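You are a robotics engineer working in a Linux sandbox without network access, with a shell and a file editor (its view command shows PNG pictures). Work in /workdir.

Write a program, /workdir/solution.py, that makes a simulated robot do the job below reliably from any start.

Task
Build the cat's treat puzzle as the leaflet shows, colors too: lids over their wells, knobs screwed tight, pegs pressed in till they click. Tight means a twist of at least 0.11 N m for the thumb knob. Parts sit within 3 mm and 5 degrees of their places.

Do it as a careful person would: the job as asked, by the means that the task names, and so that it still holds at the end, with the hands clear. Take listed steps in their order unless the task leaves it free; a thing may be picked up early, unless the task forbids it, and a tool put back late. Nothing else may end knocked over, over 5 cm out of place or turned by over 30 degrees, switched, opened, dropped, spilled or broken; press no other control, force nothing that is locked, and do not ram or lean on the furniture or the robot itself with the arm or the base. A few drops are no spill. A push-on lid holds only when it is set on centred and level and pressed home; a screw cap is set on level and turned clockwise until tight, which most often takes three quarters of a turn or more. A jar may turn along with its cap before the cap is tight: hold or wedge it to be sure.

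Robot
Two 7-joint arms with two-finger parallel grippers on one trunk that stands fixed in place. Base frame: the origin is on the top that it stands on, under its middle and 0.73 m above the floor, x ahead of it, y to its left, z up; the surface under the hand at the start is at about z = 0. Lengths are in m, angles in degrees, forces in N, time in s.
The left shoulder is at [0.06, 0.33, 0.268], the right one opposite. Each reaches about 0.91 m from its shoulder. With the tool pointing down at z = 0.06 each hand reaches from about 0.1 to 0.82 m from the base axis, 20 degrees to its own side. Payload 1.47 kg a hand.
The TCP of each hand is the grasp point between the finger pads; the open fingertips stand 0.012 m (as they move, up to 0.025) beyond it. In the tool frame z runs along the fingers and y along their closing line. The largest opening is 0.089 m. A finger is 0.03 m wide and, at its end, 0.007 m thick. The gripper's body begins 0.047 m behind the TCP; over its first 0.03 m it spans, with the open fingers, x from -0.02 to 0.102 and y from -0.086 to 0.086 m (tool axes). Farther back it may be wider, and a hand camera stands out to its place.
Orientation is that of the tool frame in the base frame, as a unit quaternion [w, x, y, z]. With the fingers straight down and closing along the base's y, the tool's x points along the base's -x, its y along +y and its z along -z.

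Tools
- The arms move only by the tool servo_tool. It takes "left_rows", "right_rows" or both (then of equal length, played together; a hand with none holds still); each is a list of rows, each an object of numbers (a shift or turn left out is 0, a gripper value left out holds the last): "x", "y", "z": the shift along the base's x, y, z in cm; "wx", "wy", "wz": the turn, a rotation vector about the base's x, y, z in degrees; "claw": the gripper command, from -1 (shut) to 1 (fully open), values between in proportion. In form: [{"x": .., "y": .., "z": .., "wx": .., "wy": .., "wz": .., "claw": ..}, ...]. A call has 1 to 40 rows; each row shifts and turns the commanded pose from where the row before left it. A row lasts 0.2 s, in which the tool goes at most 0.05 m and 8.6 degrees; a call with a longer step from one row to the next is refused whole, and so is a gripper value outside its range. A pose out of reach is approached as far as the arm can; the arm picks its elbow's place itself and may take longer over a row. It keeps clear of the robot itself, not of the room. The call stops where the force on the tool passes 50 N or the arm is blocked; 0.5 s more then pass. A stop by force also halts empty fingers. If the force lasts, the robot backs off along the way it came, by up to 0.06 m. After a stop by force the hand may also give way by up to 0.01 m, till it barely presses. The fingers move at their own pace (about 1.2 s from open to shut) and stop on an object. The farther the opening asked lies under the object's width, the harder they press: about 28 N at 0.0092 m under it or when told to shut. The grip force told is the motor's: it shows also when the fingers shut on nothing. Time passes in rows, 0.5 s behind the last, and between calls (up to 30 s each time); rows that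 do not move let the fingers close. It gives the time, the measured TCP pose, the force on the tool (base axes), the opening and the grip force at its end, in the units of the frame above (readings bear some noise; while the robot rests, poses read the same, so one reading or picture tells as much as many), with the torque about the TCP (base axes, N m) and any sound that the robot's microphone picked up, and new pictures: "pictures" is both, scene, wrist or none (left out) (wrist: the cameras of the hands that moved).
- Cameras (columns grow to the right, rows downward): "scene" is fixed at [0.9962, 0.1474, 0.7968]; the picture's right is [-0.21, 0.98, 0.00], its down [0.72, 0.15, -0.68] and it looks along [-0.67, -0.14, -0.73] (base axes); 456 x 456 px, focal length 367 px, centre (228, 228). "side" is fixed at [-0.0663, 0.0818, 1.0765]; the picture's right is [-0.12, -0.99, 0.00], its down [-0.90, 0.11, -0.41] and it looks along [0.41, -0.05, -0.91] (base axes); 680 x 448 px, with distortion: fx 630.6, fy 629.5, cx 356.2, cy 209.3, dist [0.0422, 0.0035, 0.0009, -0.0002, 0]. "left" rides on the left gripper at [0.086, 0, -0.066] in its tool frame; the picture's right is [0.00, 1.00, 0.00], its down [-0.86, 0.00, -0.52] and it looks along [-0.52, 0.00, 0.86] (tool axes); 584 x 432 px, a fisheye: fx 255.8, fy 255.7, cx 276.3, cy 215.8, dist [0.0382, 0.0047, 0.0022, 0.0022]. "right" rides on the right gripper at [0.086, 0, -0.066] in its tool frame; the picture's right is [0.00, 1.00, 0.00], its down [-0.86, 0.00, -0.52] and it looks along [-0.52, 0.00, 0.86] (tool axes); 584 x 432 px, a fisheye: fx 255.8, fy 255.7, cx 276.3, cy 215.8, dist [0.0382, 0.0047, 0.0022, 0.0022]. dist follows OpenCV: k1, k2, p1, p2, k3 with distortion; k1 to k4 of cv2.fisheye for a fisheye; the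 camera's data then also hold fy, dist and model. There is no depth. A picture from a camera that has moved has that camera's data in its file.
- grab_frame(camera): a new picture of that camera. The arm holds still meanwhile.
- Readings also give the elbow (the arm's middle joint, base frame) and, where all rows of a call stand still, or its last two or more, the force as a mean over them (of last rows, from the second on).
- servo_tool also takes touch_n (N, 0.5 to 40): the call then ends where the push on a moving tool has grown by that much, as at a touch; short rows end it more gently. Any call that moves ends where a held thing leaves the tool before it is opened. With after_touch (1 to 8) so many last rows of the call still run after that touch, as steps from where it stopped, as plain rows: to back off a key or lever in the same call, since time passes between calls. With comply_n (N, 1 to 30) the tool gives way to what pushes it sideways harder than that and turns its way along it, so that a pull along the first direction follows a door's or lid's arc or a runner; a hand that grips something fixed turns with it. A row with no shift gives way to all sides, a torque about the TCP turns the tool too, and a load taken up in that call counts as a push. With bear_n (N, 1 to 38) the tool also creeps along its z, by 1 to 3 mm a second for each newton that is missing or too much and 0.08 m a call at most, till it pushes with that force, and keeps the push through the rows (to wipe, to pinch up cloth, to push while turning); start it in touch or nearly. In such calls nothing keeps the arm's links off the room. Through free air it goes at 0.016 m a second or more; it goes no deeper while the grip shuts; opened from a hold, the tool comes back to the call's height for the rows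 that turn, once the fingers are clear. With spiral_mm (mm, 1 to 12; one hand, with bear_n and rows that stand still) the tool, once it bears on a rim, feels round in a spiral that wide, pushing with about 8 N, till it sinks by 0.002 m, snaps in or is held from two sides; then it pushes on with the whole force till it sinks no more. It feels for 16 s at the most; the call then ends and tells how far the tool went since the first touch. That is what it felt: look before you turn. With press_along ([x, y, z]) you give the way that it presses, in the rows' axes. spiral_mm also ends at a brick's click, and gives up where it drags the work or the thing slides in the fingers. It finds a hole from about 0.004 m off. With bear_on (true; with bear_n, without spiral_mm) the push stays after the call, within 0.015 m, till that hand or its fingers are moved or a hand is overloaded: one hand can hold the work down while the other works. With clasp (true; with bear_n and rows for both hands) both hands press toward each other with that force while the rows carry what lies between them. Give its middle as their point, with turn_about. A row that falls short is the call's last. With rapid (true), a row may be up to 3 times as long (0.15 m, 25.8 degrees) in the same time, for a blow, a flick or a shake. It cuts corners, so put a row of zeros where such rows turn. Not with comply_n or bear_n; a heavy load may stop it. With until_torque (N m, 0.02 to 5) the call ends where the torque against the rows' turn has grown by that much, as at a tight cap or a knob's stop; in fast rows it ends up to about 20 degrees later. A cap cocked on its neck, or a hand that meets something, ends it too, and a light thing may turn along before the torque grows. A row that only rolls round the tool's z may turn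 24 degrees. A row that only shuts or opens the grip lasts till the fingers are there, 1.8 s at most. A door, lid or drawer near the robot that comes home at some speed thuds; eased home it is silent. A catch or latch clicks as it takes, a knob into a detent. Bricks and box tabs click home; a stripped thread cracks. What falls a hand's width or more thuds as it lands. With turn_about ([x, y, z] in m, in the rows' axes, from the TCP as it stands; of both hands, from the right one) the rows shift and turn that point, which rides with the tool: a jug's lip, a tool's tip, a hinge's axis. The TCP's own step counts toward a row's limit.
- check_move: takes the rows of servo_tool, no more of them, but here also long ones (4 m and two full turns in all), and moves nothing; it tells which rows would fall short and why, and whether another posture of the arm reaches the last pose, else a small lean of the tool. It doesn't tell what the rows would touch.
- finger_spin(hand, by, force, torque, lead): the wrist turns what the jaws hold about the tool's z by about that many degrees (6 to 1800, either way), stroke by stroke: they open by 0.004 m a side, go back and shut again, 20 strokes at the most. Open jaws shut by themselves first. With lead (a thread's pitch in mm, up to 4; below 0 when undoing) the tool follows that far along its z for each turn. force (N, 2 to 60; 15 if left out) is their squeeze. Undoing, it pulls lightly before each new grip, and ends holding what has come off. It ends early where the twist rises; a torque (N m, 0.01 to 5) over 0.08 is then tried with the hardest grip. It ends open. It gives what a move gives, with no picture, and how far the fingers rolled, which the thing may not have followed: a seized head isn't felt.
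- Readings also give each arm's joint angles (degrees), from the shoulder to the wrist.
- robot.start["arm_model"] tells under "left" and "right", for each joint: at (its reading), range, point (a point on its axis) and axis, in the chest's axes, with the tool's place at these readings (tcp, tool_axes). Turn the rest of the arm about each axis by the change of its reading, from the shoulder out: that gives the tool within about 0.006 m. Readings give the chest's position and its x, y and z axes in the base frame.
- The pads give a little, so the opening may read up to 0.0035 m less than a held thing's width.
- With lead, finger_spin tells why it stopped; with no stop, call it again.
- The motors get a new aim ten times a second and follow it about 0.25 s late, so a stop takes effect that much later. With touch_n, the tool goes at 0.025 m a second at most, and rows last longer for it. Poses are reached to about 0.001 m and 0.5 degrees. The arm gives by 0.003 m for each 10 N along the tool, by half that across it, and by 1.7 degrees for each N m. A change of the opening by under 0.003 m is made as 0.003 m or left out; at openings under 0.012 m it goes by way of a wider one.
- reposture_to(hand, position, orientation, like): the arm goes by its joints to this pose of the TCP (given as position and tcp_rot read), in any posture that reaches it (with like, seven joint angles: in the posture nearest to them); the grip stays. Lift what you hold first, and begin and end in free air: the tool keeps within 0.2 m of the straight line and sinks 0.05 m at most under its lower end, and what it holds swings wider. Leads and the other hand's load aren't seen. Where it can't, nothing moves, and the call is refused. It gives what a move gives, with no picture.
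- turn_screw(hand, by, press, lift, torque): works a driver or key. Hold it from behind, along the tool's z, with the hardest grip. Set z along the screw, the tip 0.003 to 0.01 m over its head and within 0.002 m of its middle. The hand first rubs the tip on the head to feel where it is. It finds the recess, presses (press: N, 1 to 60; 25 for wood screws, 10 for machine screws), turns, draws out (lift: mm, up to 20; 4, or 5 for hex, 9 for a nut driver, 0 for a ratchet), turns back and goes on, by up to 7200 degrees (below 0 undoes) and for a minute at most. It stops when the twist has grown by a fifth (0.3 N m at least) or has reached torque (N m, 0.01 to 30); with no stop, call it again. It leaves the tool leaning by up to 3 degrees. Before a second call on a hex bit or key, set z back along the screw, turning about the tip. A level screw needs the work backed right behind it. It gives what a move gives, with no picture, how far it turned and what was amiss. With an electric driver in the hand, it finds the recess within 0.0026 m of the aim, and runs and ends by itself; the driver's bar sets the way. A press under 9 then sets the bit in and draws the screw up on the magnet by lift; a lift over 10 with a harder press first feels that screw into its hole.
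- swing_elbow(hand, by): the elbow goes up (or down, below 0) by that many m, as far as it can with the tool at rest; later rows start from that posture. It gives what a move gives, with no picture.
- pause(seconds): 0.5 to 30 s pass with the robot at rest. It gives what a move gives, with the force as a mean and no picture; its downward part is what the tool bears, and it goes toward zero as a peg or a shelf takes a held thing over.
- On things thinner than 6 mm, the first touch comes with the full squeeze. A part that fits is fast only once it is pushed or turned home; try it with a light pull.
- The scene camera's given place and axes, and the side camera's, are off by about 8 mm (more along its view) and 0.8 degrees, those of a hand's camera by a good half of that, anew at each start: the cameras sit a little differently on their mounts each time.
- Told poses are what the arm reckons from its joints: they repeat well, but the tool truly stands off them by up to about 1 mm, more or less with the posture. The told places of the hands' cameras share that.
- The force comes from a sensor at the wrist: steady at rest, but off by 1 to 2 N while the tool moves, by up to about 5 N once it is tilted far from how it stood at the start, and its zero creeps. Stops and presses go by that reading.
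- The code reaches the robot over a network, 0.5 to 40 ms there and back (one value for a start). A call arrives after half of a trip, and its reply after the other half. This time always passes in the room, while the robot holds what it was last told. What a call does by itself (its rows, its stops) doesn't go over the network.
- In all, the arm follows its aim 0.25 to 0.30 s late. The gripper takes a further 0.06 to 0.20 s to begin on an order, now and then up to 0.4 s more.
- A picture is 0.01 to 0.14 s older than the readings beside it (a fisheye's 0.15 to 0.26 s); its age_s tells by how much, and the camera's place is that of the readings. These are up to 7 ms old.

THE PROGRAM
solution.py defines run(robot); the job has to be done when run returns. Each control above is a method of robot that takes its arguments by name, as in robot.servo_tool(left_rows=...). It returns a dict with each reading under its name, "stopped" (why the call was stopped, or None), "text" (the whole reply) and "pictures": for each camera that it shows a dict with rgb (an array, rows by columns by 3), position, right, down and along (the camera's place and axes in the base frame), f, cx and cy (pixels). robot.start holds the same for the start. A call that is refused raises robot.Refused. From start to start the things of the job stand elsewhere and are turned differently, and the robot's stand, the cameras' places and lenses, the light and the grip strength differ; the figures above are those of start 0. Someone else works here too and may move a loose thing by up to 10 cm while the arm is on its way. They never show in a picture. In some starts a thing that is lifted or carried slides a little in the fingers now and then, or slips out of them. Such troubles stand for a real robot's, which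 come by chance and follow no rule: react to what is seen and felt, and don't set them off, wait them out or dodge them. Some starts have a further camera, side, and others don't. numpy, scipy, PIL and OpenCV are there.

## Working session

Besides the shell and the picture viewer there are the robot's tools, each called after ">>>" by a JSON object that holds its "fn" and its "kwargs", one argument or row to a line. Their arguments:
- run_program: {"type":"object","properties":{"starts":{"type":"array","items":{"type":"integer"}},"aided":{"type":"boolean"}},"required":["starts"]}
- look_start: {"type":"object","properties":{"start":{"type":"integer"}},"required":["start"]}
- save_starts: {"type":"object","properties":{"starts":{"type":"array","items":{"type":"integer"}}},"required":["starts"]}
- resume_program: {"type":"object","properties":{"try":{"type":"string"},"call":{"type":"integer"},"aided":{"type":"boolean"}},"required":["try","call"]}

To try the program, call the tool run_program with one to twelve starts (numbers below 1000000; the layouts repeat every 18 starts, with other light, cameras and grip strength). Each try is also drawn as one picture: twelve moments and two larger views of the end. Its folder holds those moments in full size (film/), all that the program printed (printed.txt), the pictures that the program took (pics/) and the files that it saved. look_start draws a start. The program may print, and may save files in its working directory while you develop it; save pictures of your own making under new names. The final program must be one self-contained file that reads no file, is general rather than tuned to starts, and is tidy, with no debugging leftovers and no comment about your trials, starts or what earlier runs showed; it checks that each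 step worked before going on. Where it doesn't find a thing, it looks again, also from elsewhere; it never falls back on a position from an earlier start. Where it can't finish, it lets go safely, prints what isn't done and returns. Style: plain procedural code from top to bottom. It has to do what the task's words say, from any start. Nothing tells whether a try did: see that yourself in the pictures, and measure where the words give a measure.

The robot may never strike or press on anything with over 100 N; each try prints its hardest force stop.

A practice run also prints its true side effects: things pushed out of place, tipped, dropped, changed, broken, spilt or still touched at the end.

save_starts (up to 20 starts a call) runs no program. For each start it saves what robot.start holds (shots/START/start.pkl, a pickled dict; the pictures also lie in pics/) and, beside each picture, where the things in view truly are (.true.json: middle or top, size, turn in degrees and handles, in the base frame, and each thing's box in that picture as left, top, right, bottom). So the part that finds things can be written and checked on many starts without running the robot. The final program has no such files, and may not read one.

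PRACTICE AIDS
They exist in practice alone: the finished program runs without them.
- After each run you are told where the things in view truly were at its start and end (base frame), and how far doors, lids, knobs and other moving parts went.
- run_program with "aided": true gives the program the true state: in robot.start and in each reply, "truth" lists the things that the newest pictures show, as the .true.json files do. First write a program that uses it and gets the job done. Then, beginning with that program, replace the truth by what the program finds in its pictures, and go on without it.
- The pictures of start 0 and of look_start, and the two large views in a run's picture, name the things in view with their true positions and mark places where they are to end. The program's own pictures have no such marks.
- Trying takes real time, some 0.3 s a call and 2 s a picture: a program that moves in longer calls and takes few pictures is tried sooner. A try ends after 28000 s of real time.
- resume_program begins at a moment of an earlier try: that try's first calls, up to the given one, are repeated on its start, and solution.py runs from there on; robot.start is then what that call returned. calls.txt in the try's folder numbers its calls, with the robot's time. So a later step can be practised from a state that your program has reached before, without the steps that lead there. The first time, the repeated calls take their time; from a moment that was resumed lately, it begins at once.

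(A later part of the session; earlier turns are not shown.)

>>> {"fn": "run_program", "kwargs": {
  "starts": [2022,2023,2024,2025,2026,2027]
}}

```text
start 2022: the program ran to its end; ended at 1293 s after 633 calls; force stops 0; side effects: none; picture: runs/046_start2022/film.png
truly, at the start (base frame, m): treat cup middle [0.218, 0.038, 0.028], turned 48.0 degrees; treat cup middle [0.197, 0.316, 0.028], turned 135.0 degrees; treat cup middle [0.285, 0.386, 0.028], turned 70.0 degrees; swivel lid middle [0.375, -0.179, 0.015], turned -90.0 degrees; swivel lid middle [0.34, -0.325, 0.015], turned -157.0 degrees; forked post middle [0.475, 0.35, 0.059], turned -90.0 degrees; forked post middle [0.475, 0.28, 0.059], turned -90.0 degrees; tipping drum middle [0.393, 0.32, 0.045], turned -90.0 degrees; tall peg middle [0.517, 0.028, 0.018], turned 128.0 degrees; short peg middle [0.441, -0.285, 0.018], turned 98.0 degrees; short peg middle [0.523, -0.304, 0.018], turned -179.0 degrees; tall peg middle [0.588, -0.348, 0.009], turned 174.0 degrees; thumb knob middle [0.232, -0.194, 0.019], turned -15.0 degrees; thumb knob middle [0.22, -0.292, 0.019], turned -88.0 degrees; treat puzzle leaflet middle [0.657, 0.05, 0.133], turned -90.0 degrees; puzzle base middle [0.365, 0.05, 0.033], turned -90.0 degrees
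truly, at the end (base frame, m): treat cup middle [0.302, 0.149, 0.039], turned 70.0 degrees; treat cup middle [0.301, 0.069, 0.039], turned -9.0 degrees; treat cup middle [0.302, -0.011, 0.039], turned 77.0 degrees; swivel lid middle [0.366, 0.148, 0.04], turned -89.0 degrees; swivel lid middle [0.367, 0.051, 0.04], turned -90.0 degrees; forked post middle [0.433, 0.082, 0.07], turned -90.0 degrees; forked post middle [0.432, 0.162, 0.07], turned -90.0 degrees; tipping drum middle [0.432, 0.123, 0.096], turned -90.0 degrees; tall peg middle [0.436, 0.01, 0.056], turned -170.0 degrees; short peg middle [0.405, -0.03, 0.047], turned -81.0 degrees; short peg middle [0.437, -0.07, 0.047], turned -124.0 degrees; tall peg middle [0.37, -0.07, 0.056], turned 28.0 degrees; thumb knob middle [0.366, 0.172, 0.057], turned 47.0 degrees; thumb knob middle [0.366, 0.075, 0.057], turned -100.0 degrees; red shorts middle [0.303, -0.529, 0.034], its own corners (two of the hem, then the upper outer ends) [[0.258, -0.519, 0.001], [0.267, -0.648, 0.001], [0.371, -0.648, 0.005], [0.397, -0.499, 0.002]], the middle of its top edge [0.324, -0.605, 0.001], 18% lying open; address label middle [0.24, 0.56, 0.077], turned -90.0 degrees

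start 2023: the program ran to its end; ended at 1510 s after 746 calls; force stops 0; side effects: none; picture: runs/046_start2023/film.png
truly, at the start (base frame, m): treat cup middle [0.233, 0.282, 0.028], turned -48.0 degrees; treat cup middle [0.186, 0.421, 0.028], turned -61.0 degrees; treat cup middle [0.202, 0.197, 0.028], turned -127.0 degrees; swivel lid middle [0.556, -0.229, 0.013], turned 137.0 degrees; swivel lid middle [0.34, -0.342, 0.015], turned 63.0 degrees; forked post middle [0.475, 0.35, 0.059], turned -90.0 degrees; forked post middle [0.475, 0.28, 0.059], turned -90.0 degrees; tipping drum middle [0.505, 0.435, 0.045], turned -84.0 degrees; tall peg middle [0.509, -0.16, 0.018], turned -171.0 degrees; short peg middle [0.432, -0.195, 0.018], turned 166.0 degrees; short peg middle [0.511, -0.297, 0.018], turned 166.0 degrees; tall peg middle [0.435, -0.256, 0.018], turned -164.0 degrees; thumb knob middle [0.314, -0.207, 0.019], turned 116.0 degrees; thumb knob middle [0.256, -0.247, 0.019], turned -56.0 degrees; puzzle base middle [0.365, 0.05, 0.033], turned -90.0 degrees; blue project board middle [0.36, 0.05, 0.013], turned -90.0 degrees
truly, at the end (base frame, m): treat cup middle [0.302, 0.15, 0.039], turned -94.0 degrees; treat cup middle [0.303, 0.07, 0.039], turned 135.0 degrees; treat cup middle [0.303, -0.01, 0.039], turned 148.0 degrees; swivel lid middle [0.366, 0.051, 0.04], turned -90.0 degrees; swivel lid middle [0.366, 0.148, 0.04], turned -90.0 degrees; forked post middle [0.432, 0.162, 0.07], turned -90.0 degrees; forked post middle [0.432, 0.082, 0.07], turned -91.0 degrees; tipping drum middle [0.432, 0.122, 0.096], turned -90.0 degrees; tall peg middle [0.369, -0.07, 0.056], turned 167.0 degrees; short peg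 middle [0.404, -0.03, 0.047], turned -97.0 degrees; short peg middle [0.436, -0.07, 0.047], turned -172.0 degrees; tall peg middle [0.436, 0.01, 0.056], turned -105.0 degrees; thumb knob middle [0.366, 0.172, 0.057], turned 168.0 degrees; thumb knob middle [0.366, 0.075, 0.057], turned -42.0 degrees; red shorts middle [0.303, -0.529, 0.034], its own corners (two of the hem, then the upper outer ends) [[0.258, -0.519, 0.001], [0.267, -0.648, 0.001], [0.371, -0.648, 0.005], [0.397, -0.499, 0.002]], the middle of its top edge [0.324, -0.605, 0.001], 18% lying open; address label middle [0.24, 0.56, 0.077], turned -90.0 degrees

start 2024: the program ran to its end; ended at 1349 s after 645 calls; force stops 1, the hardest at 50 N; side effects: none; picture: runs/046_start2024/film.png
truly, at the start (base frame, m): treat cup middle [0.26, 0.246, 0.028], turned 83.0 degrees; treat cup middle [0.301, 0.316, 0.028], turned -11.0 degrees; treat cup middle [0.207, 0.416, 0.028], turned -112.0 degrees; swivel lid middle [0.552, -0.194, 0.014], turned -1.0 degrees; swivel lid middle [0.387, -0.289, 0.015], turned 161.0 degrees; forked post middle [0.475, 0.35, 0.059], turned -90.0 degrees; forked post middle [0.475, 0.28, 0.059], turned -90.0 degrees; tipping drum middle [0.386, 0.331, 0.045], turned -70.0 degrees; tall peg middle [0.415, -0.14, 0.018], turned 91.0 degrees; short peg middle [0.346, -0.368, 0.013], turned -132.0 degrees; short peg middle [0.435, -0.212, 0.018], turned 167.0 degrees; tall peg middle [0.555, -0.229, 0.015], turned 52.0 degrees; thumb knob middle [0.196, -0.055, 0.019], turned -68.0 degrees; thumb knob middle [0.306, -0.321, 0.019], turned -76.0 degrees; puzzle base middle [0.365, 0.05, 0.033], turned -90.0 degrees; blue project board middle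 [0.36, 0.05, 0.013], turned -90.0 degrees
truly, at the end (base frame, m): treat cup middle [0.305, 0.15, 0.039], turned 60.0 degrees; treat cup middle [0.304, 0.071, 0.039], turned -102.0 degrees; treat cup middle [0.304, -0.01, 0.039], turned -99.0 degrees; swivel lid middle [0.368, 0.051, 0.04], turned -90.0 degrees; swivel lid middle [0.368, 0.148, 0.04], turned -91.0 degrees; forked post middle [0.434, 0.081, 0.07], turned -90.0 degrees; forked post middle [0.434, 0.162, 0.07], turned -90.0 degrees; tipping drum middle [0.434, 0.123, 0.096], turned -90.0 degrees; tall peg middle [0.437, 0.01, 0.056], turned -165.0 degrees; short peg middle [0.405, -0.03, 0.047], turned -122.0 degrees; short peg middle [0.437, -0.07, 0.047], turned -79.0 degrees; tall peg middle [0.37, -0.07, 0.056], turned -151.0 degrees; thumb knob middle [0.368, 0.172, 0.057], turned -110.0 degrees; thumb knob middle [0.368, 0.075, 0.057], turned -88.0 degrees; red shorts middle [0.303, -0.529, 0.034], its own corners (two of the hem, then the upper outer ends) [[0.258, -0.519, 0.001], [0.267, -0.648, 0.001], [0.371, -0.648, 0.005], [0.397, -0.499, 0.002]], the middle of its top edge [0.324, -0.605, 0.001], 18% lying open; address label middle [0.24, 0.56, 0.077], turned -90.0 degrees

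start 2025: the program ran to its end; ended at 1360 s after 654 calls; force stops 0; side effects: none; picture: runs/046_start2025/film.png
truly, at the start (base frame, m): treat cup middle [0.218, 0.355, 0.028], turned 47.0 degrees; treat cup middle [0.314, 0.425, 0.028], turned 144.0 degrees; treat cup middle [0.224, 0.285, 0.028], turned 159.0 degrees; swivel lid middle [0.375, -0.179, 0.015], turned -90.0 degrees; swivel lid middle [0.538, -0.356, 0.014], turned -109.0 degrees; forked post middle [0.475, 0.35, 0.059], turned -90.0 degrees; forked post middle [0.475, 0.28, 0.059], turned -90.0 degrees; tipping drum middle [0.452, 0.429, 0.045], turned -53.0 degrees; tall peg middle [0.501, 0.001, 0.018], turned -153.0 degrees; short peg middle [0.535, -0.072, 0.018], turned 176.0 degrees; short peg middle [0.433, -0.325, 0.018], turned 75.0 degrees; tall peg middle [0.437, -0.275, 0.018], turned 164.0 degrees; thumb knob middle [0.22, -0.199, 0.019], turned -118.0 degrees; thumb knob middle [0.252, -0.26, 0.019], turned -81.0 degrees; puzzle base middle [0.365, 0.05, 0.033], turned -90.0 degrees; treat puzzle leaflet middle [0.657, 0.05, 0.133], turned -90.0 degrees
truly, at the end (base frame, m): treat cup middle [0.303, 0.149, 0.039], turned 19.0 degrees; treat cup middle [0.303, 0.07, 0.039], turned 93.0 degrees; treat cup middle [0.304, -0.01, 0.039], turned -143.0 degrees; swivel lid middle [0.367, 0.149, 0.04], turned -90.0 degrees; swivel lid middle [0.367, 0.051, 0.04], turned -90.0 degrees; forked post middle [0.433, 0.082, 0.07], turned -90.0 degrees; forked post middle [0.433, 0.162, 0.07], turned -90.0 degrees; tipping drum middle [0.432, 0.122, 0.096], turned -90.0 degrees; tall peg middle [0.437, 0.01, 0.056], turned -96.0 degrees; short peg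 middle [0.437, -0.07, 0.047], turned -88.0 degrees; short peg middle [0.405, -0.03, 0.047], turned -145.0 degrees; tall peg middle [0.37, -0.07, 0.056], turned -127.0 degrees; thumb knob middle [0.367, 0.075, 0.057], turned -128.0 degrees; thumb knob middle [0.367, 0.172, 0.057], turned 14.0 degrees; red shorts middle [0.303, -0.529, 0.034], its own corners (two of the hem, then the upper outer ends) [[0.258, -0.519, 0.001], [0.267, -0.648, 0.001], [0.371, -0.648, 0.005], [0.397, -0.499, 0.002]], the middle of its top edge [0.324, -0.605, 0.001], 18% lying open; address label middle [0.24, 0.56, 0.077], turned -90.0 degrees

start 2026: the program ran to its end; ended at 1473 s after 755 calls; force stops 1, the hardest at 50 N; side effects: none; picture: runs/046_start2026/film.png
truly, at the start (base frame, m): treat cup middle [0.189, 0.264, 0.028], turned 174.0 degrees; treat cup middle [0.236, 0.399, 0.028], turned -20.0 degrees; treat cup middle [0.15, 0.071, 0.028], turned -23.0 degrees; swivel lid middle [0.315, -0.242, 0.015], turned 162.0 degrees; swivel lid middle [0.357, -0.325, 0.015], turned 41.0 degrees; forked post middle [0.425, 0.3, 0.059], turned -90.0 degrees; forked post middle [0.425, 0.23, 0.059], turned -90.0 degrees; tipping drum middle [0.347, 0.301, 0.045], turned -90.0 degrees; tall peg middle [0.473, 0.078, 0.018], turned 47.0 degrees; short peg middle [0.521, -0.336, 0.009], turned 14.0 degrees; short peg middle [0.486, -0.253, 0.018], turned 129.0 degrees; tall peg middle [0.517, -0.464, 0.009], turned -72.0 degrees; thumb knob middle [0.179, -0.199, 0.019], turned -164.0 degrees; thumb knob middle [0.235, -0.335, 0.019], turned 149.0 degrees; puzzle base middle [0.315, 0.0, 0.033], turned -90.0 degrees; blue project board middle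 [0.31, 0.0, 0.013], turned -90.0 degrees
truly, at the end (base frame, m): treat cup middle [0.252, 0.1, 0.039], turned 70.0 degrees; treat cup middle [0.253, 0.02, 0.039], turned -27.0 degrees; treat cup middle [0.253, -0.06, 0.039], turned 13.0 degrees; swivel lid middle [0.317, 0.098, 0.04], turned -90.0 degrees; swivel lid middle [0.317, 0.001, 0.04], turned -91.0 degrees; forked post middle [0.383, 0.112, 0.07], turned -89.0 degrees; forked post middle [0.383, 0.031, 0.07], turned -90.0 degrees; tipping drum middle [0.383, 0.072, 0.096], turned -90.0 degrees; tall peg middle [0.387, -0.041, 0.056], turned 67.0 degrees; short peg middle [0.355, -0.08, 0.047], turned 40.0 degrees; short peg middle [0.387, -0.12, 0.047], turned -173.0 degrees; tall peg middle [0.32, -0.12, 0.056], turned -109.0 degrees; thumb knob middle [0.317, 0.025, 0.057], turned -146.0 degrees; thumb knob middle [0.317, 0.122, 0.057], turned 146.0 degrees; address label middle [0.19, 0.51, 0.077], turned -90.0 degrees; label feeder middle [0.216, 0.51, 0.04], turned -90.0 degrees

start 2027: the program ran to its end; ended at 1418 s after 696 calls; force stops 0; side effects: none; picture: runs/046_start2027/film.png
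truly, at the start (base frame, m): treat cup middle [0.281, 0.288, 0.028], turned 134.0 degrees; treat cup middle [0.247, 0.4, 0.028], turned -85.0 degrees; treat cup middle [0.187, 0.291, 0.028], turned 163.0 degrees; swivel lid middle [0.4, -0.197, 0.015], turned 59.0 degrees; swivel lid middle [0.396, -0.314, 0.015], turned 113.0 degrees; forked post middle [0.475, 0.35, 0.059], turned -90.0 degrees; forked post middle [0.475, 0.28, 0.059], turned -90.0 degrees; tipping drum middle [0.441, 0.432, 0.045], turned -47.0 degrees; tall peg middle [0.497, -0.077, 0.018], turned 176.0 degrees; short peg middle [0.596, -0.248, 0.009], turned 44.0 degrees; short peg middle [0.481, -0.34, 0.018], turned -106.0 degrees; tall peg middle [0.572, -0.177, 0.012], turned 73.0 degrees; thumb knob middle [0.199, -0.21, 0.019], turned -103.0 degrees; thumb knob middle [0.282, -0.306, 0.019], turned 25.0 degrees; puzzle base middle [0.365, 0.05, 0.033], turned -90.0 degrees; blue project board middle [0.36, 0.05, 0.013], turned -90.0 degrees
truly, at the end (base frame, m): treat cup middle [0.304, 0.15, 0.039], turned 101.0 degrees; treat cup middle [0.302, 0.07, 0.039], turned -141.0 degrees; treat cup middle [0.303, -0.011, 0.039], turned 87.0 degrees; swivel lid middle [0.367, 0.148, 0.04], turned -90.0 degrees; swivel lid middle [0.367, 0.05, 0.04], turned -90.0 degrees; forked post middle [0.433, 0.082, 0.07], turned -90.0 degrees; forked post middle [0.433, 0.162, 0.07], turned -90.0 degrees; tipping drum middle [0.432, 0.123, 0.096], turned -90.0 degrees; tall peg middle [0.437, 0.009, 0.056], turned -149.0 degrees; short peg middle [0.405, -0.031, 0.047], turned -177.0 degrees; short peg middle [0.437, -0.071, 0.047], turned -90.0 degrees; tall peg middle [0.37, -0.07, 0.056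], turned 45.0 degrees; thumb knob middle [0.367, 0.074, 0.057], turned -140.0 degrees; thumb knob middle [0.367, 0.171, 0.057], turned 104.0 degrees; red shorts middle [0.303, -0.529, 0.034], its own corners (two of the hem, then the upper outer ends) [[0.258, -0.519, 0.001], [0.267, -0.648, 0.001], [0.371, -0.648, 0.005], [0.397, -0.499, 0.002]], the middle of its top edge [0.324, -0.605, 0.001], 18% lying open; address label middle [0.24, 0.56, 0.077], turned -90.0 degrees
```

View /workdir/runs/046_start2024/film.png

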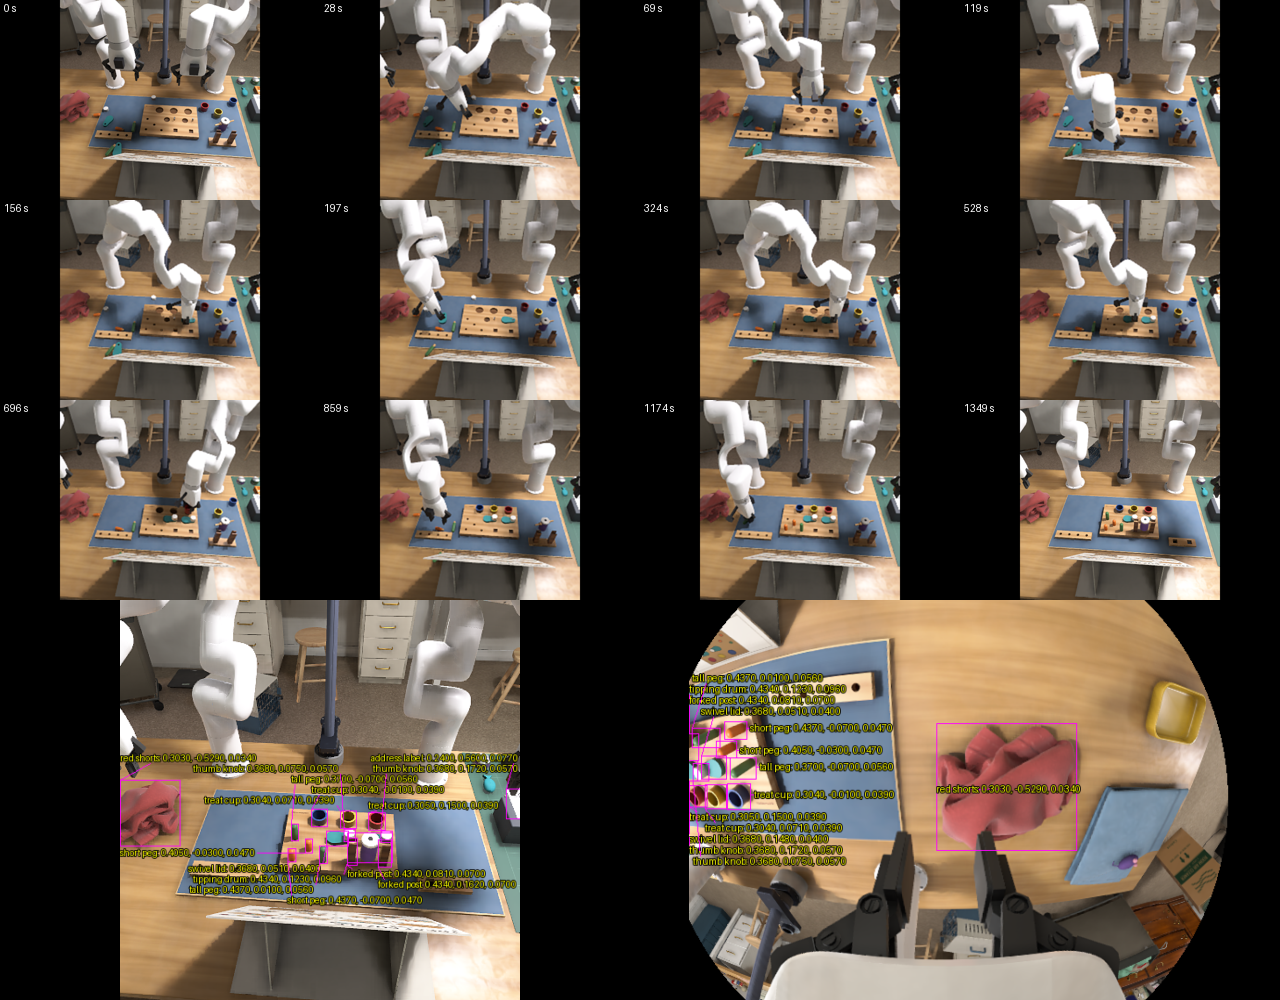

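```bash
cd /workdir/runs && ls 046_start2024 046_start2024/film; for s in 2022 2023 2024 2025 2026 2027; do echo "== $s"; cat 046_start$s/printed.txt | head -5; grep -c . 046_start$s/calls.txt; grep -n -i -E "thud|left the tool|crack|passed|force on" 046_start$s/calls.txt | cut -c1-220 | head; done; sed -n 100,104p 046_start2024/calls.txt | cut -c1-250
```

```text
046_start2024:
calls.txt
film
film.png
pics
printed.txt
solution.py

046_start2024/film:
00_0s.png
01_28s.png
02_69s.png
03_119s.png
04_156s.png
05_197s.png
06_324s.png
07_528s.png
08_696s.png
09_859s.png
10_1174s.png
11_1349s.png
== 2022
633
== 2023
746
== 2024
645
== 2025
654
== 2026
755
== 2027
696
100 182.5 s servo_tool
101 184.2 s servo_tool
102 185.8 s servo_tool
103 190.2 s servo_tool
104 191.9 s servo_tool
```

```bash
cd /workdir/w && sed -n 1380,1560p /workdir/solution.py; ls /workdir/runs/046_start2024/pics | grep -c png; ls /workdir/runs/046_start2024/pics | head -50 | tr '\n' ' '
```

```text
    """Calibrates both cameras and finds the board and the parts; tells whether that worked."""
    views = []
    for hand in HANDS:
        park(OTHER[hand])
        calibration = calibrate(hand)
        if calibration is None:
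            return False
        state["base"], pictures = calibration
        state["board"] = shifted(state["base"], -UP * BASE_THICKNESS)
        if hand == "right" and not find_board(hand):
            return False
        views += pictures[::2] + tour(hand)
    take_stock(views)
    state["surveyed"] = True
    return True


# ---------------------------------------------------------------- the leaflet

def plan_colours(view, leaflet):
    """Red and blue against green at each cup well and peg hole of the leaflet's plan, or None."""
    cell = 0.0005
    heights, sideways = np.meshgrid(np.arange(-0.02, 0.15, cell), np.arange(-0.22, 0.02, cell), indexing="ij")
    pixels = pixels_of(view, placed(leaflet, np.stack([0 * heights, sideways, heights], -1)))
    flat = np.log(cv2.GaussianBlur(sampled(view["rgb"], pixels), (0, 0), 1.5) + 5)
    half = np.round(BASE[0] * PLAN_SCALE / cell).astype(int)
    pattern = np.pad(np.ones(2 * half, np.float32), 8)
    warmth = flat[..., 0] - flat[..., 2]
    matches = cv2.matchTemplate(np.abs(warmth - np.median(warmth)).clip(0, 0.6), pattern, cv2.TM_CCOEFF_NORMED)
    if matches.max() < 0.6:
        return None
    middle = np.array(np.unravel_index(matches.argmax(), matches.shape)) + half + 8
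    spots = np.round(middle + np.array(CUP_WELLS + PEG_HOLES) * PLAN_SCALE / cell).astype(int)
    shades = flat[spots[:, 0], spots[:, 1]]
    return shades[:, [0, 2]] - shades[:, [1]]


def read_leaflet(hand):
    """The colour for each cup well and the kind for each peg hole, or None."""
    park(OTHER[hand])
    leaflet = leaflet_pose()
    poses = [pose for distance in (0.20, 0.24, 0.28)
             for pose in viewpoints(hand, placed(leaflet, PLAN_MIDDLE), distance, pitches=(0, 15))
             if pose[1] @ CAMERA_AXIS @ leaflet[1][:, 0] > 0.6]
    for pose in poses[:6]:
        colours = plan_colours(shoot(hand), leaflet) if travel(hand, pose) else None
        if colours is not None:
            cups, pegs = colours[:3], colours[3:, 0]
            order = np.argsort(pegs)
            blue, red, yellow = np.argmin(cups[:, 0]), np.argmax(cups[:, 0]), np.argmin(cups[:, 1])
            if len({blue, red, yellow}) == 3 and pegs[order[2]] - pegs[order[1]] > 0.2:
                return ([{blue: "blue", red: "red", yellow: "yellow"}[k] for k in range(3)],
                        ["tall peg" if k in order[:2] else "short peg" for k in range(4)])
    return None


def step_for(kind, xy, z, engage, stop=0.0, colour=None, after=()):
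    """A step: the part, its seat on the base, how far over the seat it begins to engage and stops sliding freely,
    and the steps that it rests on."""
    return {"kind": kind, "colour": colour or KINDS[kind]["colours"][0], "seat": (np.array([*xy, z]), turn(0, 0, 90)),
            "engage": engage, "stop": stop, "after": after, "done": False}


def steps_for(cup_colours, peg_kinds):
    """The leaflet's steps in their order."""
    lids = [step_for("lid", xy, 0, STUD_HEIGHT) for xy in LID_WELLS]
    knobs = [step_for("knob", xy, KNOB_SEAT, STUD_HEIGHT - KNOB_SEAT, THREAD_START - KNOB_SEAT, after=[lid])
             for xy, lid in zip(STUDS, lids)]
    cups = [step_for("cup", xy, -WELL_DEPTH, WELL_DEPTH, colour=colour) for xy, colour in zip(CUP_WELLS, cup_colours)]
    pegs = [step_for(kind, xy, -TENON, TENON, CLICK_TRAVEL) for kind in ("short peg", "tall peg")
            for xy, wanted in zip(PEG_HOLES, peg_kinds) if wanted == kind]
    posts = [step_for("post", xy, -WELL_DEPTH, WELL_DEPTH) for xy in SOCKETS]
    drum = step_for("drum", np.mean(SOCKETS, axis=0), FORK_FLOOR - WELL_DEPTH + AXLE_RADIUS - AXLE_HEIGHT,
                    FORK_DEPTH + COLLAR_RADIUS - AXLE_RADIUS, after=posts)
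    return lids + knobs + cups + pegs + posts + [drum]


# ---------------------------------------------------------------- choosing a grasp
# A grasp is the tool's pose in the part's frame. It serves to "build" the part in, to "pass" it to
# the other hand, to "tip" it by a quarter turn, or only to "move" it to where a better one is possible.
# Its "down" is the direction in the tool frame that is to be vertical when the part is put down.

def grasp_at(rotation, tip, width, use, cost, down=-UP):
    return {"pose": (tip - rotation[:, 2] * fingertip(width), rotation), "width": width, "use": use, "cost": cost,
            "down": rotation.T @ down}


def grasps_from_above(shape):
    for yaws, tip, width, cost in shape["holds"]:
        leans = [(pitch, 0) for pitch in (20, -20, 35, -35, -45)] + [(0, 0.011), (0, -0.011)] * (tip[0] >= 0)
        for yaw in yaws:
            for higher in (0.0, 0.002, 0.004):
                yield grasp_at(pointing(yaw), tip + higher * UP, width, "build", cost + 100 * higher)
            yield grasp_at(pointing(yaw), np.r_[tip[:2], shape["height"] - 0.007], width, "move", cost + 2)
            for pitch, aside in leans:
                rotation = pointing(yaw, pitch)
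                higher = PAD_HALF * abs(np.sin(np.radians(pitch)))
                yield grasp_at(rotation, tip + higher * UP + aside * rotation[:, 0], width, "move",
                               cost + 1.5 + abs(pitch) / 100)


def slanting_grasps(shape, way, slant):
    """Tool orientations and fingertip places, slanting this way, that are off the floor both with the part
    standing and with it lying on that side."""
    for pitch in (slant, -slant):
        rotation = pointing(heading(way * pitch), pitch)
        sine, cosine = np.abs(rotation[2, [0, 2]])
        reach = min(shape["width"] / 2 - PAD_HALF * cosine - 0.001, 0.007)
        yield rotation, (PAD_HALF * sine + 0.001) * UP + reach * way


def grasps_on_head(shape):
    for way in ring(1.0, count=24):
        for rotation, tip in slanting_grasps(shape, way, 30):
            yield grasp_at(ON_HEAD @ rotation, ON_HEAD @ tip + shape["height"] * UP, shape["width"], "tip", 1,
                           ON_HEAD @ way)
        yield grasp_at(ON_HEAD @ pointing(heading(way)), 0.007 * UP, shape["width"], "move", 2, UP)


def pad_cover(shape, rotation, tip):
    """How much of the length of a lying part's body the pads cover."""
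    heights = np.vstack([points for _, points in shape["body"]])[:, 2]
    local = (np.arange(heights.min(), heights.max() - 0.003, 0.001)[:, None] * UP - tip) @ rotation
    return 0.001 * ((np.abs(local[:, 0]) < PAD_HALF) & (local[:, 2] < -0.002)).sum()


def grasps_when_lying(shape, down):
    """Grasps across the part and from end to end; down is the vertical in the part's frame."""
    length, width = shape["height"], shape["width"]
    is_round = shape["solids"][0][2]
    yaw = heading(down) if is_round else 90 * np.round(heading(down) / 90)
    down = turn(0, 0, yaw)[:, 0]
    for roll, end in itertools.product((0, 8, -8, 15, -15, 30, -30) if is_round else (0,), (1, -1)):
        inward = turn(0, 0, roll) @ down
        across = np.array([-end * UP, np.cross(inward, -end * UP), inward]).T
        lengthwise = np.array([np.cross(end * UP, inward), end * UP, inward]).T
        if end > 0 and not shape["waists"]:
            for rotation, tip in slanting_grasps(shape, inward, 60):
                yield grasp_at(rotation, tip, width, "tip", abs(roll) / 60)
        for reach in (0.007, 0.005, 0.003):
            cost = abs(roll) / 60 + 80 * (0.007 - reach)
            for k, waist in enumerate(shape["waists"]):
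                tip = waist * UP + reach * inward
                yield grasp_at(across, tip, width, "pass", cost + 0.1 * k + 0.1 * (end < 0), down)
            for share, pitch in itertools.product((0.05, 0.2, 0.4, 0.65, 0.75, 0.85, 1.0), (0, 20, -20, 35, -35)):
                rotation, tip = across @ turn(0, pitch, 0), share * length * UP + (reach - abs(pitch) / 4000) * inward
                cover = pad_cover(shape, rotation, tip)
                if cover > 0.0065:
                    awkward = abs(share - 0.5) + abs(pitch) / 200 + 100 * max(0.0, 0.011 - cover)
                    yield grasp_at(rotation, tip, width, "move", cost + 1.5 + awkward, down)
            for aside in (0, 0.006, -0.006, 0.011, -0.011) if length < 0.07 else ():
                tip = length / 2 * UP + reach * inward + aside * lengthwise[:, 0]
                yield grasp_at(lengthwise, tip, length, "move", cost + 1.5 + 20 * abs(aside), down)


def grasps_of(part):
    shape, down = KINDS[part["kind"]], -part["pose"][1][2]
    grasps = (grasps_from_above(shape) if down[2] < -0.7 else grasps_on_head(shape) if down[2] > 0.7
              else grasps_when_lying(shape, down))
    return sorted(grasps, key=lambda grasp: grasp["cost"])


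def room_to_grasp(tool, width, gap, floors, bodies):
    """The least room that the hand has on its way in, which begins outside the leaflet's overhang, and as it shuts."""
    opened = placed(tool, hand_points(min(width + 2 * gap, FULL_OPENING)))
    shut = placed(tool, hand_points(width))
    room = min(clearance(shut, floors, 0.01) + FLOOR_CREDIT, clearance(shut, bodies, 0.01))
    for back in (0.0, 0.02, 0.04, STAND_OFF):
        if room > 0:
            points = opened - back * tool[1][:, 2]
            near_by = bodies + leaflet_solids() if back == STAND_OFF else bodies
            room = min(room, clearance(points, floors, 0.01) + FLOOR_CREDIT, clearance(points, near_by, 0.01))
    return room


def best_grasp(hand, part, step, like=None, within=180):
    """The best grasp that is clear and in reach, with its opening and its whole cost, or None.

    It is turned like the given pose of the tool if possible, and within so many degrees in any case.
    """
    floors, bodies = ground(), obstacles(part, niche=NICHE)
115
000_left.json 000_left.png 000_right.json 000_right.png 000_scene.json 000_scene.png 000_side.json 000_side.png 005_left.json 005_left.png 009_left.json 009_left.png 013_left.json 013_left.png 016_left.json 016_left.png 020_left.json 020_left.png 024_left.json 024_left.png 028_left.json 028_left.png 032_left.json 032_left.png 035_left.json 035_left.png 041_right.json 041_right.png 045_right.json 045_right.png 048_right.json 048_right.png 052_right.json 052_right.png 056_right.json 056_right.png 059_right.json 059_right.png 063_right.json 063_right.png 066_right.json 066_right.png 070_right.json 070_right.png 073_right.json 073_right.png 077_right.json 077_right.png 080_right.json 080_right.png 
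```

```bash
cd /workdir/w && sed -n 1560,1940p /workdir/solution.py
```

```text
    floors, bodies = ground(), obstacles(part, niche=NICHE)
    own = solids_of(part)
    best = None
    for grasp in grasps_of(part):
        if best is not None and grasp["cost"] > best["cost"]:
            break
        tool = chained(part["pose"], grasp["pose"])
        if tool[1][2, 2] > -0.7 or like is not None and turn_apart(tool, like) > within:
            continue
        for gap in (0.006, 0.003):
            opening = min(grasp["width"] + 2 * gap, FULL_OPENING)
            room = room_to_grasp(tool, grasp["width"], gap, floors, bodies)
            if clearance(placed(tool, hand_points(opening)), own, 0.002) < 0.002:
                continue
            cost = grasp["cost"] + 200 * max(0.0, 0.006 - room) + 80 * (0.006 - gap)
            cost += sum(close_to(tool, failed, 0.006, 20) for failed in state["failed grasps"])
            if room < LEAST_ROOM or best is not None and cost > best["cost"]:
                continue
            posture = min(posture_room(hand, tool), posture_room(hand, backed(tool, STAND_OFF)))
            cost += effort(hand, tool) / 600 if like is None else turn_apart(tool, like) / 300
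            cost += 0.03 * max(0.0, 15 - posture)
            if posture < 4 or best is not None and cost > best["cost"]:
                continue
            if grasp["use"] == "build" and len(KINDS[part["kind"]]["turns"]) < 3:
                if not seatings(hand, dict(part, grip=inverse(grasp["pose"])), step, opening):
                    continue
            best = dict(grasp, opening=opening, cost=cost, room=room)
    return best


def seatings(hand, part, step, opening):
    """The turns of the part in its seat at which the hand is clear and in reach, the best first."""
    bodies = obstacles(part)
    options = []
    for yaw in KINDS[part["kind"]]["turns"]:
        seat = chained(step["seat"], (np.zeros(3), turn(0, 0, yaw)))
        tool = chained(chained(state["base"], seat), inverse(part["grip"]))
        room = clearance(placed(tool, hand_points(min(opening, FULL_OPENING))), bodies, 0.012)
        posture = posture_room(hand, tool)
        if room > 0.003 and posture > 6:
            options.append((effort(hand, tool) / 300 + 100 * (0.012 - room) + 0.02 * max(0.0, 30 - posture), seat))
    return [seat for _, seat in sorted(options, key=lambda option: option[0])]


# ---------------------------------------------------------------- picking up and putting down

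def follow(hand):
    """Keeps the held part's pose up with its hand's."""
    part = state["held"][hand]
    part["pose"] = chained(tool_pose(hand), part["grip"])
    return part


def holding(hand):
    """Whether the hand still holds its part. One that has slipped out counts as missing, last seen there."""
    if hand in state["held"] and opening_of(hand) < follow(hand)["width"] - 0.006:
        part = state["held"].pop(hand)
        state["lost at"] = middle_of(part)
        forget(part)
    return hand in state["held"]


def let_go(hand, gap=0.004):
    """Opens the fingers and draws the hand back."""
    part = follow(hand)
    del state["held"][hand]
    set_opening(hand, part["width"] + 2 * gap)
    move(hand, backed(tool_pose(hand), STAND_OFF), step=0.015)


def lift(hand, height):
    """Lifts the held part; tells whether it came.

    From under the leaflet it is drawn out along the fingers. Off the base it is eased gently, lest that come along.
    """
    if clearance(placed(tool_pose(hand), moving_points(hand)), leaflet_solids()) < 0:
        return not move(hand, backed(tool_pose(hand), STAND_OFF), step=0.008)
    if floor_under(middle_of(follow(hand))) < state["base"][0][2] - 0.005:
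        return not move(hand, shifted(tool_pose(hand), height * UP), step=0.008)
    top = tool_pose(hand)[0][2] + height
    for force in (TOUCH, TOUCH, 2 * TOUCH):
        play(hand, [{}] * 4, comply_n=2)
        if not move(hand, shifted(tool_pose(hand), (top - tool_pose(hand)[0][2]) * UP), step=0.004, touch_n=force):
            return True
    return False


def close_on(hand, part, grasp):
    """Goes in along the fingers, by touch, and shuts them; tells whether the part is between them."""
    tool = chained(part["pose"], grasp["pose"])
    away = (tool[0] - tool_pose(hand)[0]) @ tool[1][:, 2]
    settle(hand, backed(tool, away))
    if move(hand, tool, step=0.005, touch_n=TOUCH):
        move(hand, backed(tool_pose(hand), 0.001))
    if near(hand, tool, 0.0045, 3):
        set_opening(hand, 0)
        if -0.005 < opening_of(hand) - grasp["width"] < 0.004:
            part.update(grip=chained(inverse(tool_pose(hand)), part["pose"]), width=grasp["width"],
                        down=grasp["down"])
            part["grip"][0][1] = inverse(grasp["pose"])[0][1]
            state["held"][hand] = part
            return True
        set_opening(hand, grasp["opening"])
    move(hand, backed(tool_pose(hand), STAND_OFF), step=0.015)
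    return False


def at_rest(part):
    """The nearest pose in which the part rests level on what is under it."""
    middle = middle_of(part)
    return resting(part["kind"], levelled(part["kind"], part["pose"][1]), np.r_[middle[:2], floor_under(middle)])


def confirmed(part, views):
    """Measures the part anew; tells whether it and its neighbours are where they were."""
    fit = best_fit(part, views)
    level = fitted(dict(part, pose=at_rest(fit)), views, slack=LEVEL_SLACK)
    if level["score"] > fit["score"] - (0.06 if len(leans_at(middle_of(fit))) == 1 else 0.01):
        fit = level
    if convincing(fit):
        part.update(pose=fit["pose"], score=fit["score"])
    else:
        doubt(part)
    notice(views[-1], but=part)
    return state["lost at"] is None


def pick(hand, part, step, grasp):
    """Measures the part from two sides and takes it; gives the grasp that holds it, or None."""
    park(OTHER[hand])
    tool = backed(chained(part["pose"], grasp["pose"]), STAND_OFF)
    first = look_at(hand, middle_of(part), 0.15 + KINDS[part["kind"]]["height"] / 2, ignored=[part], apart_from=tool)
    if first is None or not confirmed(part, [first]):
        return None
    grasp = best_grasp(hand, part, step, like=tool)
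    if grasp is None:
        return None
    tool = backed(chained(part["pose"], grasp["pose"]), STAND_OFF)
    if not travel(hand, tool, grasp["opening"]):
        state["failed grasps"].append(backed(tool, -STAND_OFF))
        return None
    if not confirmed(part, [first, shoot(hand)]):
        return None
    grasp = best_grasp(hand, part, step, like=tool, within=32)
    if grasp is None:
        return None
    if abs(grasp["opening"] - opening_of(hand)) > 0.002:
        set_opening(hand, grasp["opening"])
    tool = chained(part["pose"], grasp["pose"])
    if close_on(hand, part, grasp) and not lift(hand, 0.025) and holding(hand):
        let_go(hand)
    if holding(hand):
        return grasp
    state["failed grasps"].append(tool)
    return None


def free_places(hand):
    """Poses of the held part on a free stretch of the mat, well within reach, the best first.

    A part that is being tipped is turned only so far that it topples the rest of the way by itself.
    """
    part, tool = follow(hand), tool_pose(hand)
    rotation = levelled(part["kind"], turn_onto(tool[1] @ part["down"], -UP) @ part["pose"][1])
    fingers = rotation @ part["grip"][1][2]
    if angle_between(fingers, -UP) > 50:
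        rotation = turn(22 * unit(np.cross(fingers, -UP))) @ rotation
    points, bodies = hand_points(min(part["width"] + 0.008, FULL_OPENING)), surroundings(hand)[2:]
    places = []
    for x, y in itertools.product(np.arange(-0.14, 0.07, 0.02), np.arange(-0.34, 0.35, 0.02)):
        spot = placed(state["board"], (x, y, 0))
        cramped = any(np.linalg.norm((spot - shoulder)[:2]) < SHOULDER_ROOM for shoulder in state["shoulder"].values())
        for yaw in range(-180, 180, 45):
            pose = resting(part["kind"], turn(0, 0, yaw) @ rotation, spot)
            free = clearance(placed(pose, KINDS[part["kind"]]["outline"]), bodies, 0.03)
            if free > 0.015:
                places.append((np.linalg.norm(spot - middle_of(part)) + abs(yaw) / 900 - 10 * free + cramped, pose))
    for _, pose in sorted(places, key=lambda place: place[0]):
        tool = chained(pose, inverse(part["grip"]))
        if clearance(placed(tool, points), bodies, 0.01) >= 0.01 and posture_room(hand, tool) > 10:
            yield pose


def grasp_when_put(hand, part, pose, step):
    """The best grasp on the part once it has come to rest from this pose, or None."""
    return best_grasp(hand, dict(part, pose=at_rest(dict(part, pose=pose))), step)


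def handy_places(hand, step):
    """Poses of the hand at which to put its part down, those first from which it can well be taken again."""
    part, spare = follow(hand), []
    for pose in itertools.islice(free_places(hand), 40):
        grasp = grasp_when_put(hand, part, pose, step)
        if grasp is not None and grasp["use"] != "move":
            yield chained(pose, inverse(part["grip"]))
        else:
            spare.append(chained(pose, inverse(part["grip"])))
    yield from spare


def put_down(hand, step):
    """Sets the held part on a free stretch of the mat, by touch, or failing that on what is under it."""
    part = state["held"][hand]
    for tool in [*itertools.islice(handy_places(hand, step), 6), None]:
        arrived = tool is None or travel(hand, shifted(tool, 0.015 * UP))
        if holding(hand) and arrived:
            depth = placed(part["pose"], KINDS[part["kind"]]["outline"])[:, 2].min() + 0.01
            touched = move(hand, shifted(tool_pose(hand), -depth * UP), step=0.004, touch_n=TOUCH)
            if holding(hand) and (touched or tool is None):
                let_go(hand)
                part["pose"] = at_rest(part)
        if not holding(hand):
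            return


# ---------------------------------------------------------------- from hand to hand

def measure_grip(hand, view):
    """Measures how the part sits between the fingers, slid or swung; tells whether the picture shows it there."""
    part, tool = follow(hand), tool_pose(hand)
    yaw_slack = 10 if part["kind"] in ("lid", "drum") else 0.3
    fit, swung = (fitted_across(part, view, tool[1], (0.003, 0.001, 0.3, swing, yaw_slack)) for swing in (0.3, 10))
    afresh = [fitted(dict(part, pose=shifted(part["pose"], tool[1] @ (x, 0, z))), [view], (8, 4, 3, 2),
                     (0.01, 0.001, 0.01, 0.3, 10, yaw_slack), (tool[1], tool[1]))
              for x, z in itertools.product((0, -0.008, 0.008), (0, -0.007, 0.007, -0.014, 0.014))]
    far = max(afresh, key=score_of)
    if far["score"] > max(LEAST_SCORE, afresh[0]["score"] + 0.07, swung["score"] + 0.07):
        fit = far
        part["pose"] = far["pose"]
    elif swung["score"] > max(LEAST_SCORE, fit["score"] + 0.06) and 3 < turn_apart(fit["pose"], swung["pose"]) < 15:
        part["pose"] = swung["pose"]
    elif fit["score"] > LEAST_SCORE:
        moved, sight = middle_of(fit) - middle_of(part), middle_of(fit) - view["pose"][0]
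        slide = moved - sight * (moved @ tool[1][:, 0]) / (sight @ tool[1][:, 0])
        part["pose"] = shifted(fit["pose"], slide - moved if slide[2] < -0.002 else -moved / 2)
    part["grip"] = chained(inverse(tool), part["pose"])
    return max(fit["score"], swung["score"]) > 0.6 * LEAST_SCORE


def taking_grasp(part):
    """The grasp from above, with the camera on the side away from the hand that holds the part."""
    yaws, tip, width, _ = KINDS[part["kind"]]["holds"][0]
    away = part["grip"][1][2]
    yaw = heading(-away) if len(yaws) > 4 else min(yaws, key=lambda yaw: -pointing(yaw)[:, 0] @ away)
    return dict(grasp_at(pointing(yaw), np.array(tip), width, "build", 0), opening=width + 0.014)


def meetings(giver, grasp):
    """Poses of the giving hand at which both hands meet in a V, low over the mat, the best first."""
    taker, part = OTHER[giver], follow(giver)
    holds = {giver: inverse(part["grip"]), taker: grasp["pose"]}
    first, second = (holds[hand][1][:, 2] for hand in (giver, taker))
    up, over = -unit(first + second), unit(first - second)
    bodies = ground() + obstacles()
    for z, y, x, (yaw, lean) in itertools.product(np.arange(0.07, 0.21, 0.02), (0.28, 0.32, 0.24), (0.02, -0.02),
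                                                  ((-15, 10), (-25, 0), (0, 20))):
        toward = turn(0, 0, yaw * SIDE[taker]) @ state["board"][1][:, 1] * SIDE[taker]
        hinge = np.cross(toward, UP)
        rotation = turn(lean * hinge) @ np.array([hinge, toward, UP]).T @ np.array([np.cross(over, up), over, up])
        pose = (placed(state["board"], (x, SIDE[giver] * y, z)) - rotation @ KINDS[part["kind"]]["middle"], rotation)
        tools = [(hand, backed(chained(pose, holds[hand]), back)) for hand in HANDS for back in (0, STAND_OFF)]
        if (all(clearance(placed(tool, hand_points(grasp["opening"])), bodies, 0.015) >= 0.015 for _, tool in tools)
                and all(posture_room(hand, tool) > 12 for hand, tool in tools)):
            yield chained(pose, holds[giver])


def foot_first(part, view, axes):
    """Whether the picture shows the part the other way round. A peg's foot is hidden, and was plain to see before."""
    ways = [UPRIGHT] if "peg" in part["kind"] else [UPRIGHT, ON_HEAD, *KINDS[part["kind"]]["alike"]]
    return max(ways, key=lambda way: fitted_across(turned(part, way), view, axes)["evidence"])[2, 2] < 0


def hand_over(giver):
    """Passes the held part to the other hand, head first; tells whether that one has it."""
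    taker, part = OTHER[giver], state["held"][giver]
    for tool in itertools.islice(meetings(giver, taking_grasp(part)), 3):
        arrived = travel(giver, tool)
        if not holding(giver):
            break
        if not (arrived and measure_grip(giver, shoot(giver))):
            continue
        grasp = taking_grasp(part)
        if travel(taker, backed(chained(part["pose"], grasp["pose"]), STAND_OFF), grasp["opening"]):
            view, grip = shoot(taker), part["grip"]
            if not holding(giver):
                break
            if foot_first(part, view, tool_pose(taker)[1]):
                part.update(grip=chained(inverse(tool_pose(giver)), turned(part, ON_HEAD)["pose"]), ends_known=True)
                break
            fit = fitted_across(part, view, tool_pose(taker)[1])
            part["pose"] = fit["pose"]
            if fit["score"] > LEAST_SCORE and close_on(taker, part, grasp):
                del state["held"][giver]
                set_opening(giver, part["width"] + 0.016)
                move(giver, backed(tool_pose(giver), STAND_OFF), step=0.015)
                park(giver)
                return holding(taker)
            part["grip"] = grip
        park(taker)
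        if not holding(giver):
            break
    park(taker)
    return False


# ---------------------------------------------------------------- pushing parts along

def fingers_against(part, point, outward):
    """Poses of the shut hand, each with its lean, in which the side of the fingers bears squarely on the part.

    The fingertips are as low as the given point of the part, and outward of it.
    """
    points, own = hand_points(0), solids_of(part)
    for yaw, lean in itertools.product(range(0, 360, 90), (0, 15, 30, 45)):
        tool = (point + 0.05 * outward, turn(lean * np.cross(outward, UP)) @ pointing(heading(outward) + yaw))
        tool = shifted(tool, (point[2] - placed(tool, points)[:, 2].min()) * UP)
        for _ in range(5):
            tool = shifted(tool, -clearance(placed(tool, points), own) * outward)
        if clearance(placed(shifted(tool, -0.004 * outward), points), own) < -0.0015:
            yield lean, tool


def push_along(hand, part, strokes):
    """Makes the best stroke that is clear and in reach; tells whether there is one.

    A stroke is its cost, the side of the part that it begins on, and the hand's poses while it pushes.
    """
    points, bodies, options = hand_points(0), ground() + obstacles(part, niche=NICHE), []
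    for cost, outward, poses in strokes:
        beside = shifted(poses[0], 0.003 * outward)
        over = backed(beside, STAND_OFF)
        room = min(clearance(placed(pose, points), bodies, 0.006) for pose in [*along([over, beside]), *poses])
        room = min(room, clearance(placed(over, points), bodies + leaflet_solids()))
        if room > LEAST_ROOM and min(posture_room(hand, pose) for pose in (over, beside, poses[-1])) > 8:
            options.append((cost + effort(hand, beside) / 300 - 200 * room, over, beside, poses))
    if options:
        _, over, beside, poses = min(options, key=lambda option: option[0])
        park(OTHER[hand])
        set_opening(hand, 0)
        if travel(hand, over):
            if not move(hand, beside, step=0.004, touch_n=TOUCH):
                move(hand, *poses, step=0.002, touch_n=TOUCH)
                move(hand, shifted(tool_pose(hand), beside[0] - poses[0][0]))
            move(hand, backed(tool_pose(hand), STAND_OFF), step=0.01)
        set_opening(hand, FULL_OPENING / 2)
    return bool(options)


def sweeps(hand, part, step):
    """Straight strokes along which the part is free to go to where it can well be gripped, rather toward the robot.

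    Fingers that lean over a round part rise as they go, so that it rolls and is not wedged.
    """
    outline, bodies = placed(part["pose"], KINDS[part["kind"]]["outline"]), ground() + obstacles(part, niche=NICHE)
    foot = np.r_[middle_of(part)[:2], floor_under(middle_of(part))]
    tight, lengths = min(0.0, clearance(outline + 0.003 * UP, bodies)) - 0.001, np.linspace(0, SWEEP, 5)
    for outward in ring(1.0, count=12):
        if any(clearance(outline + 0.003 * UP - length * outward, bodies) < tight for length in lengths):
            continue
        grasp = grasp_when_put(hand, part, shifted(part["pose"], -SWEEP * outward), step)
        if grasp is None or grasp["cost"] > AWKWARD:
            continue
        for aside, height in itertools.product((0, 0.01, -0.01, 0.02, -0.02), (0.005, 0.011)):
            cost = 0.2 * grasp["cost"] + 20 * (abs(aside) + height) - 0.3 * outward[0]
            for lean, tool in fingers_against(part, foot + aside * np.cross(outward, UP) + height * UP, outward):
                way = np.tan(np.radians(lean / 2)) * UP - outward
                yield cost + lean / 100, outward, [shifted(tool, length * way) for length in lengths]


# ---------------------------------------------------------------- building in

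def set_base(pose):
    state["base"] = pose
    for part in state["parts"]:
        if "seat" in part:
            part["pose"] = chained(pose, part["seat"])


def measure_base(views):
    """Measures the base anew where enough of it shows; tells whether it is where it should be."""
    rims, usable = rims_of(BASE), [open_pixels(view, parts=state["parts"]) for view in views]
```

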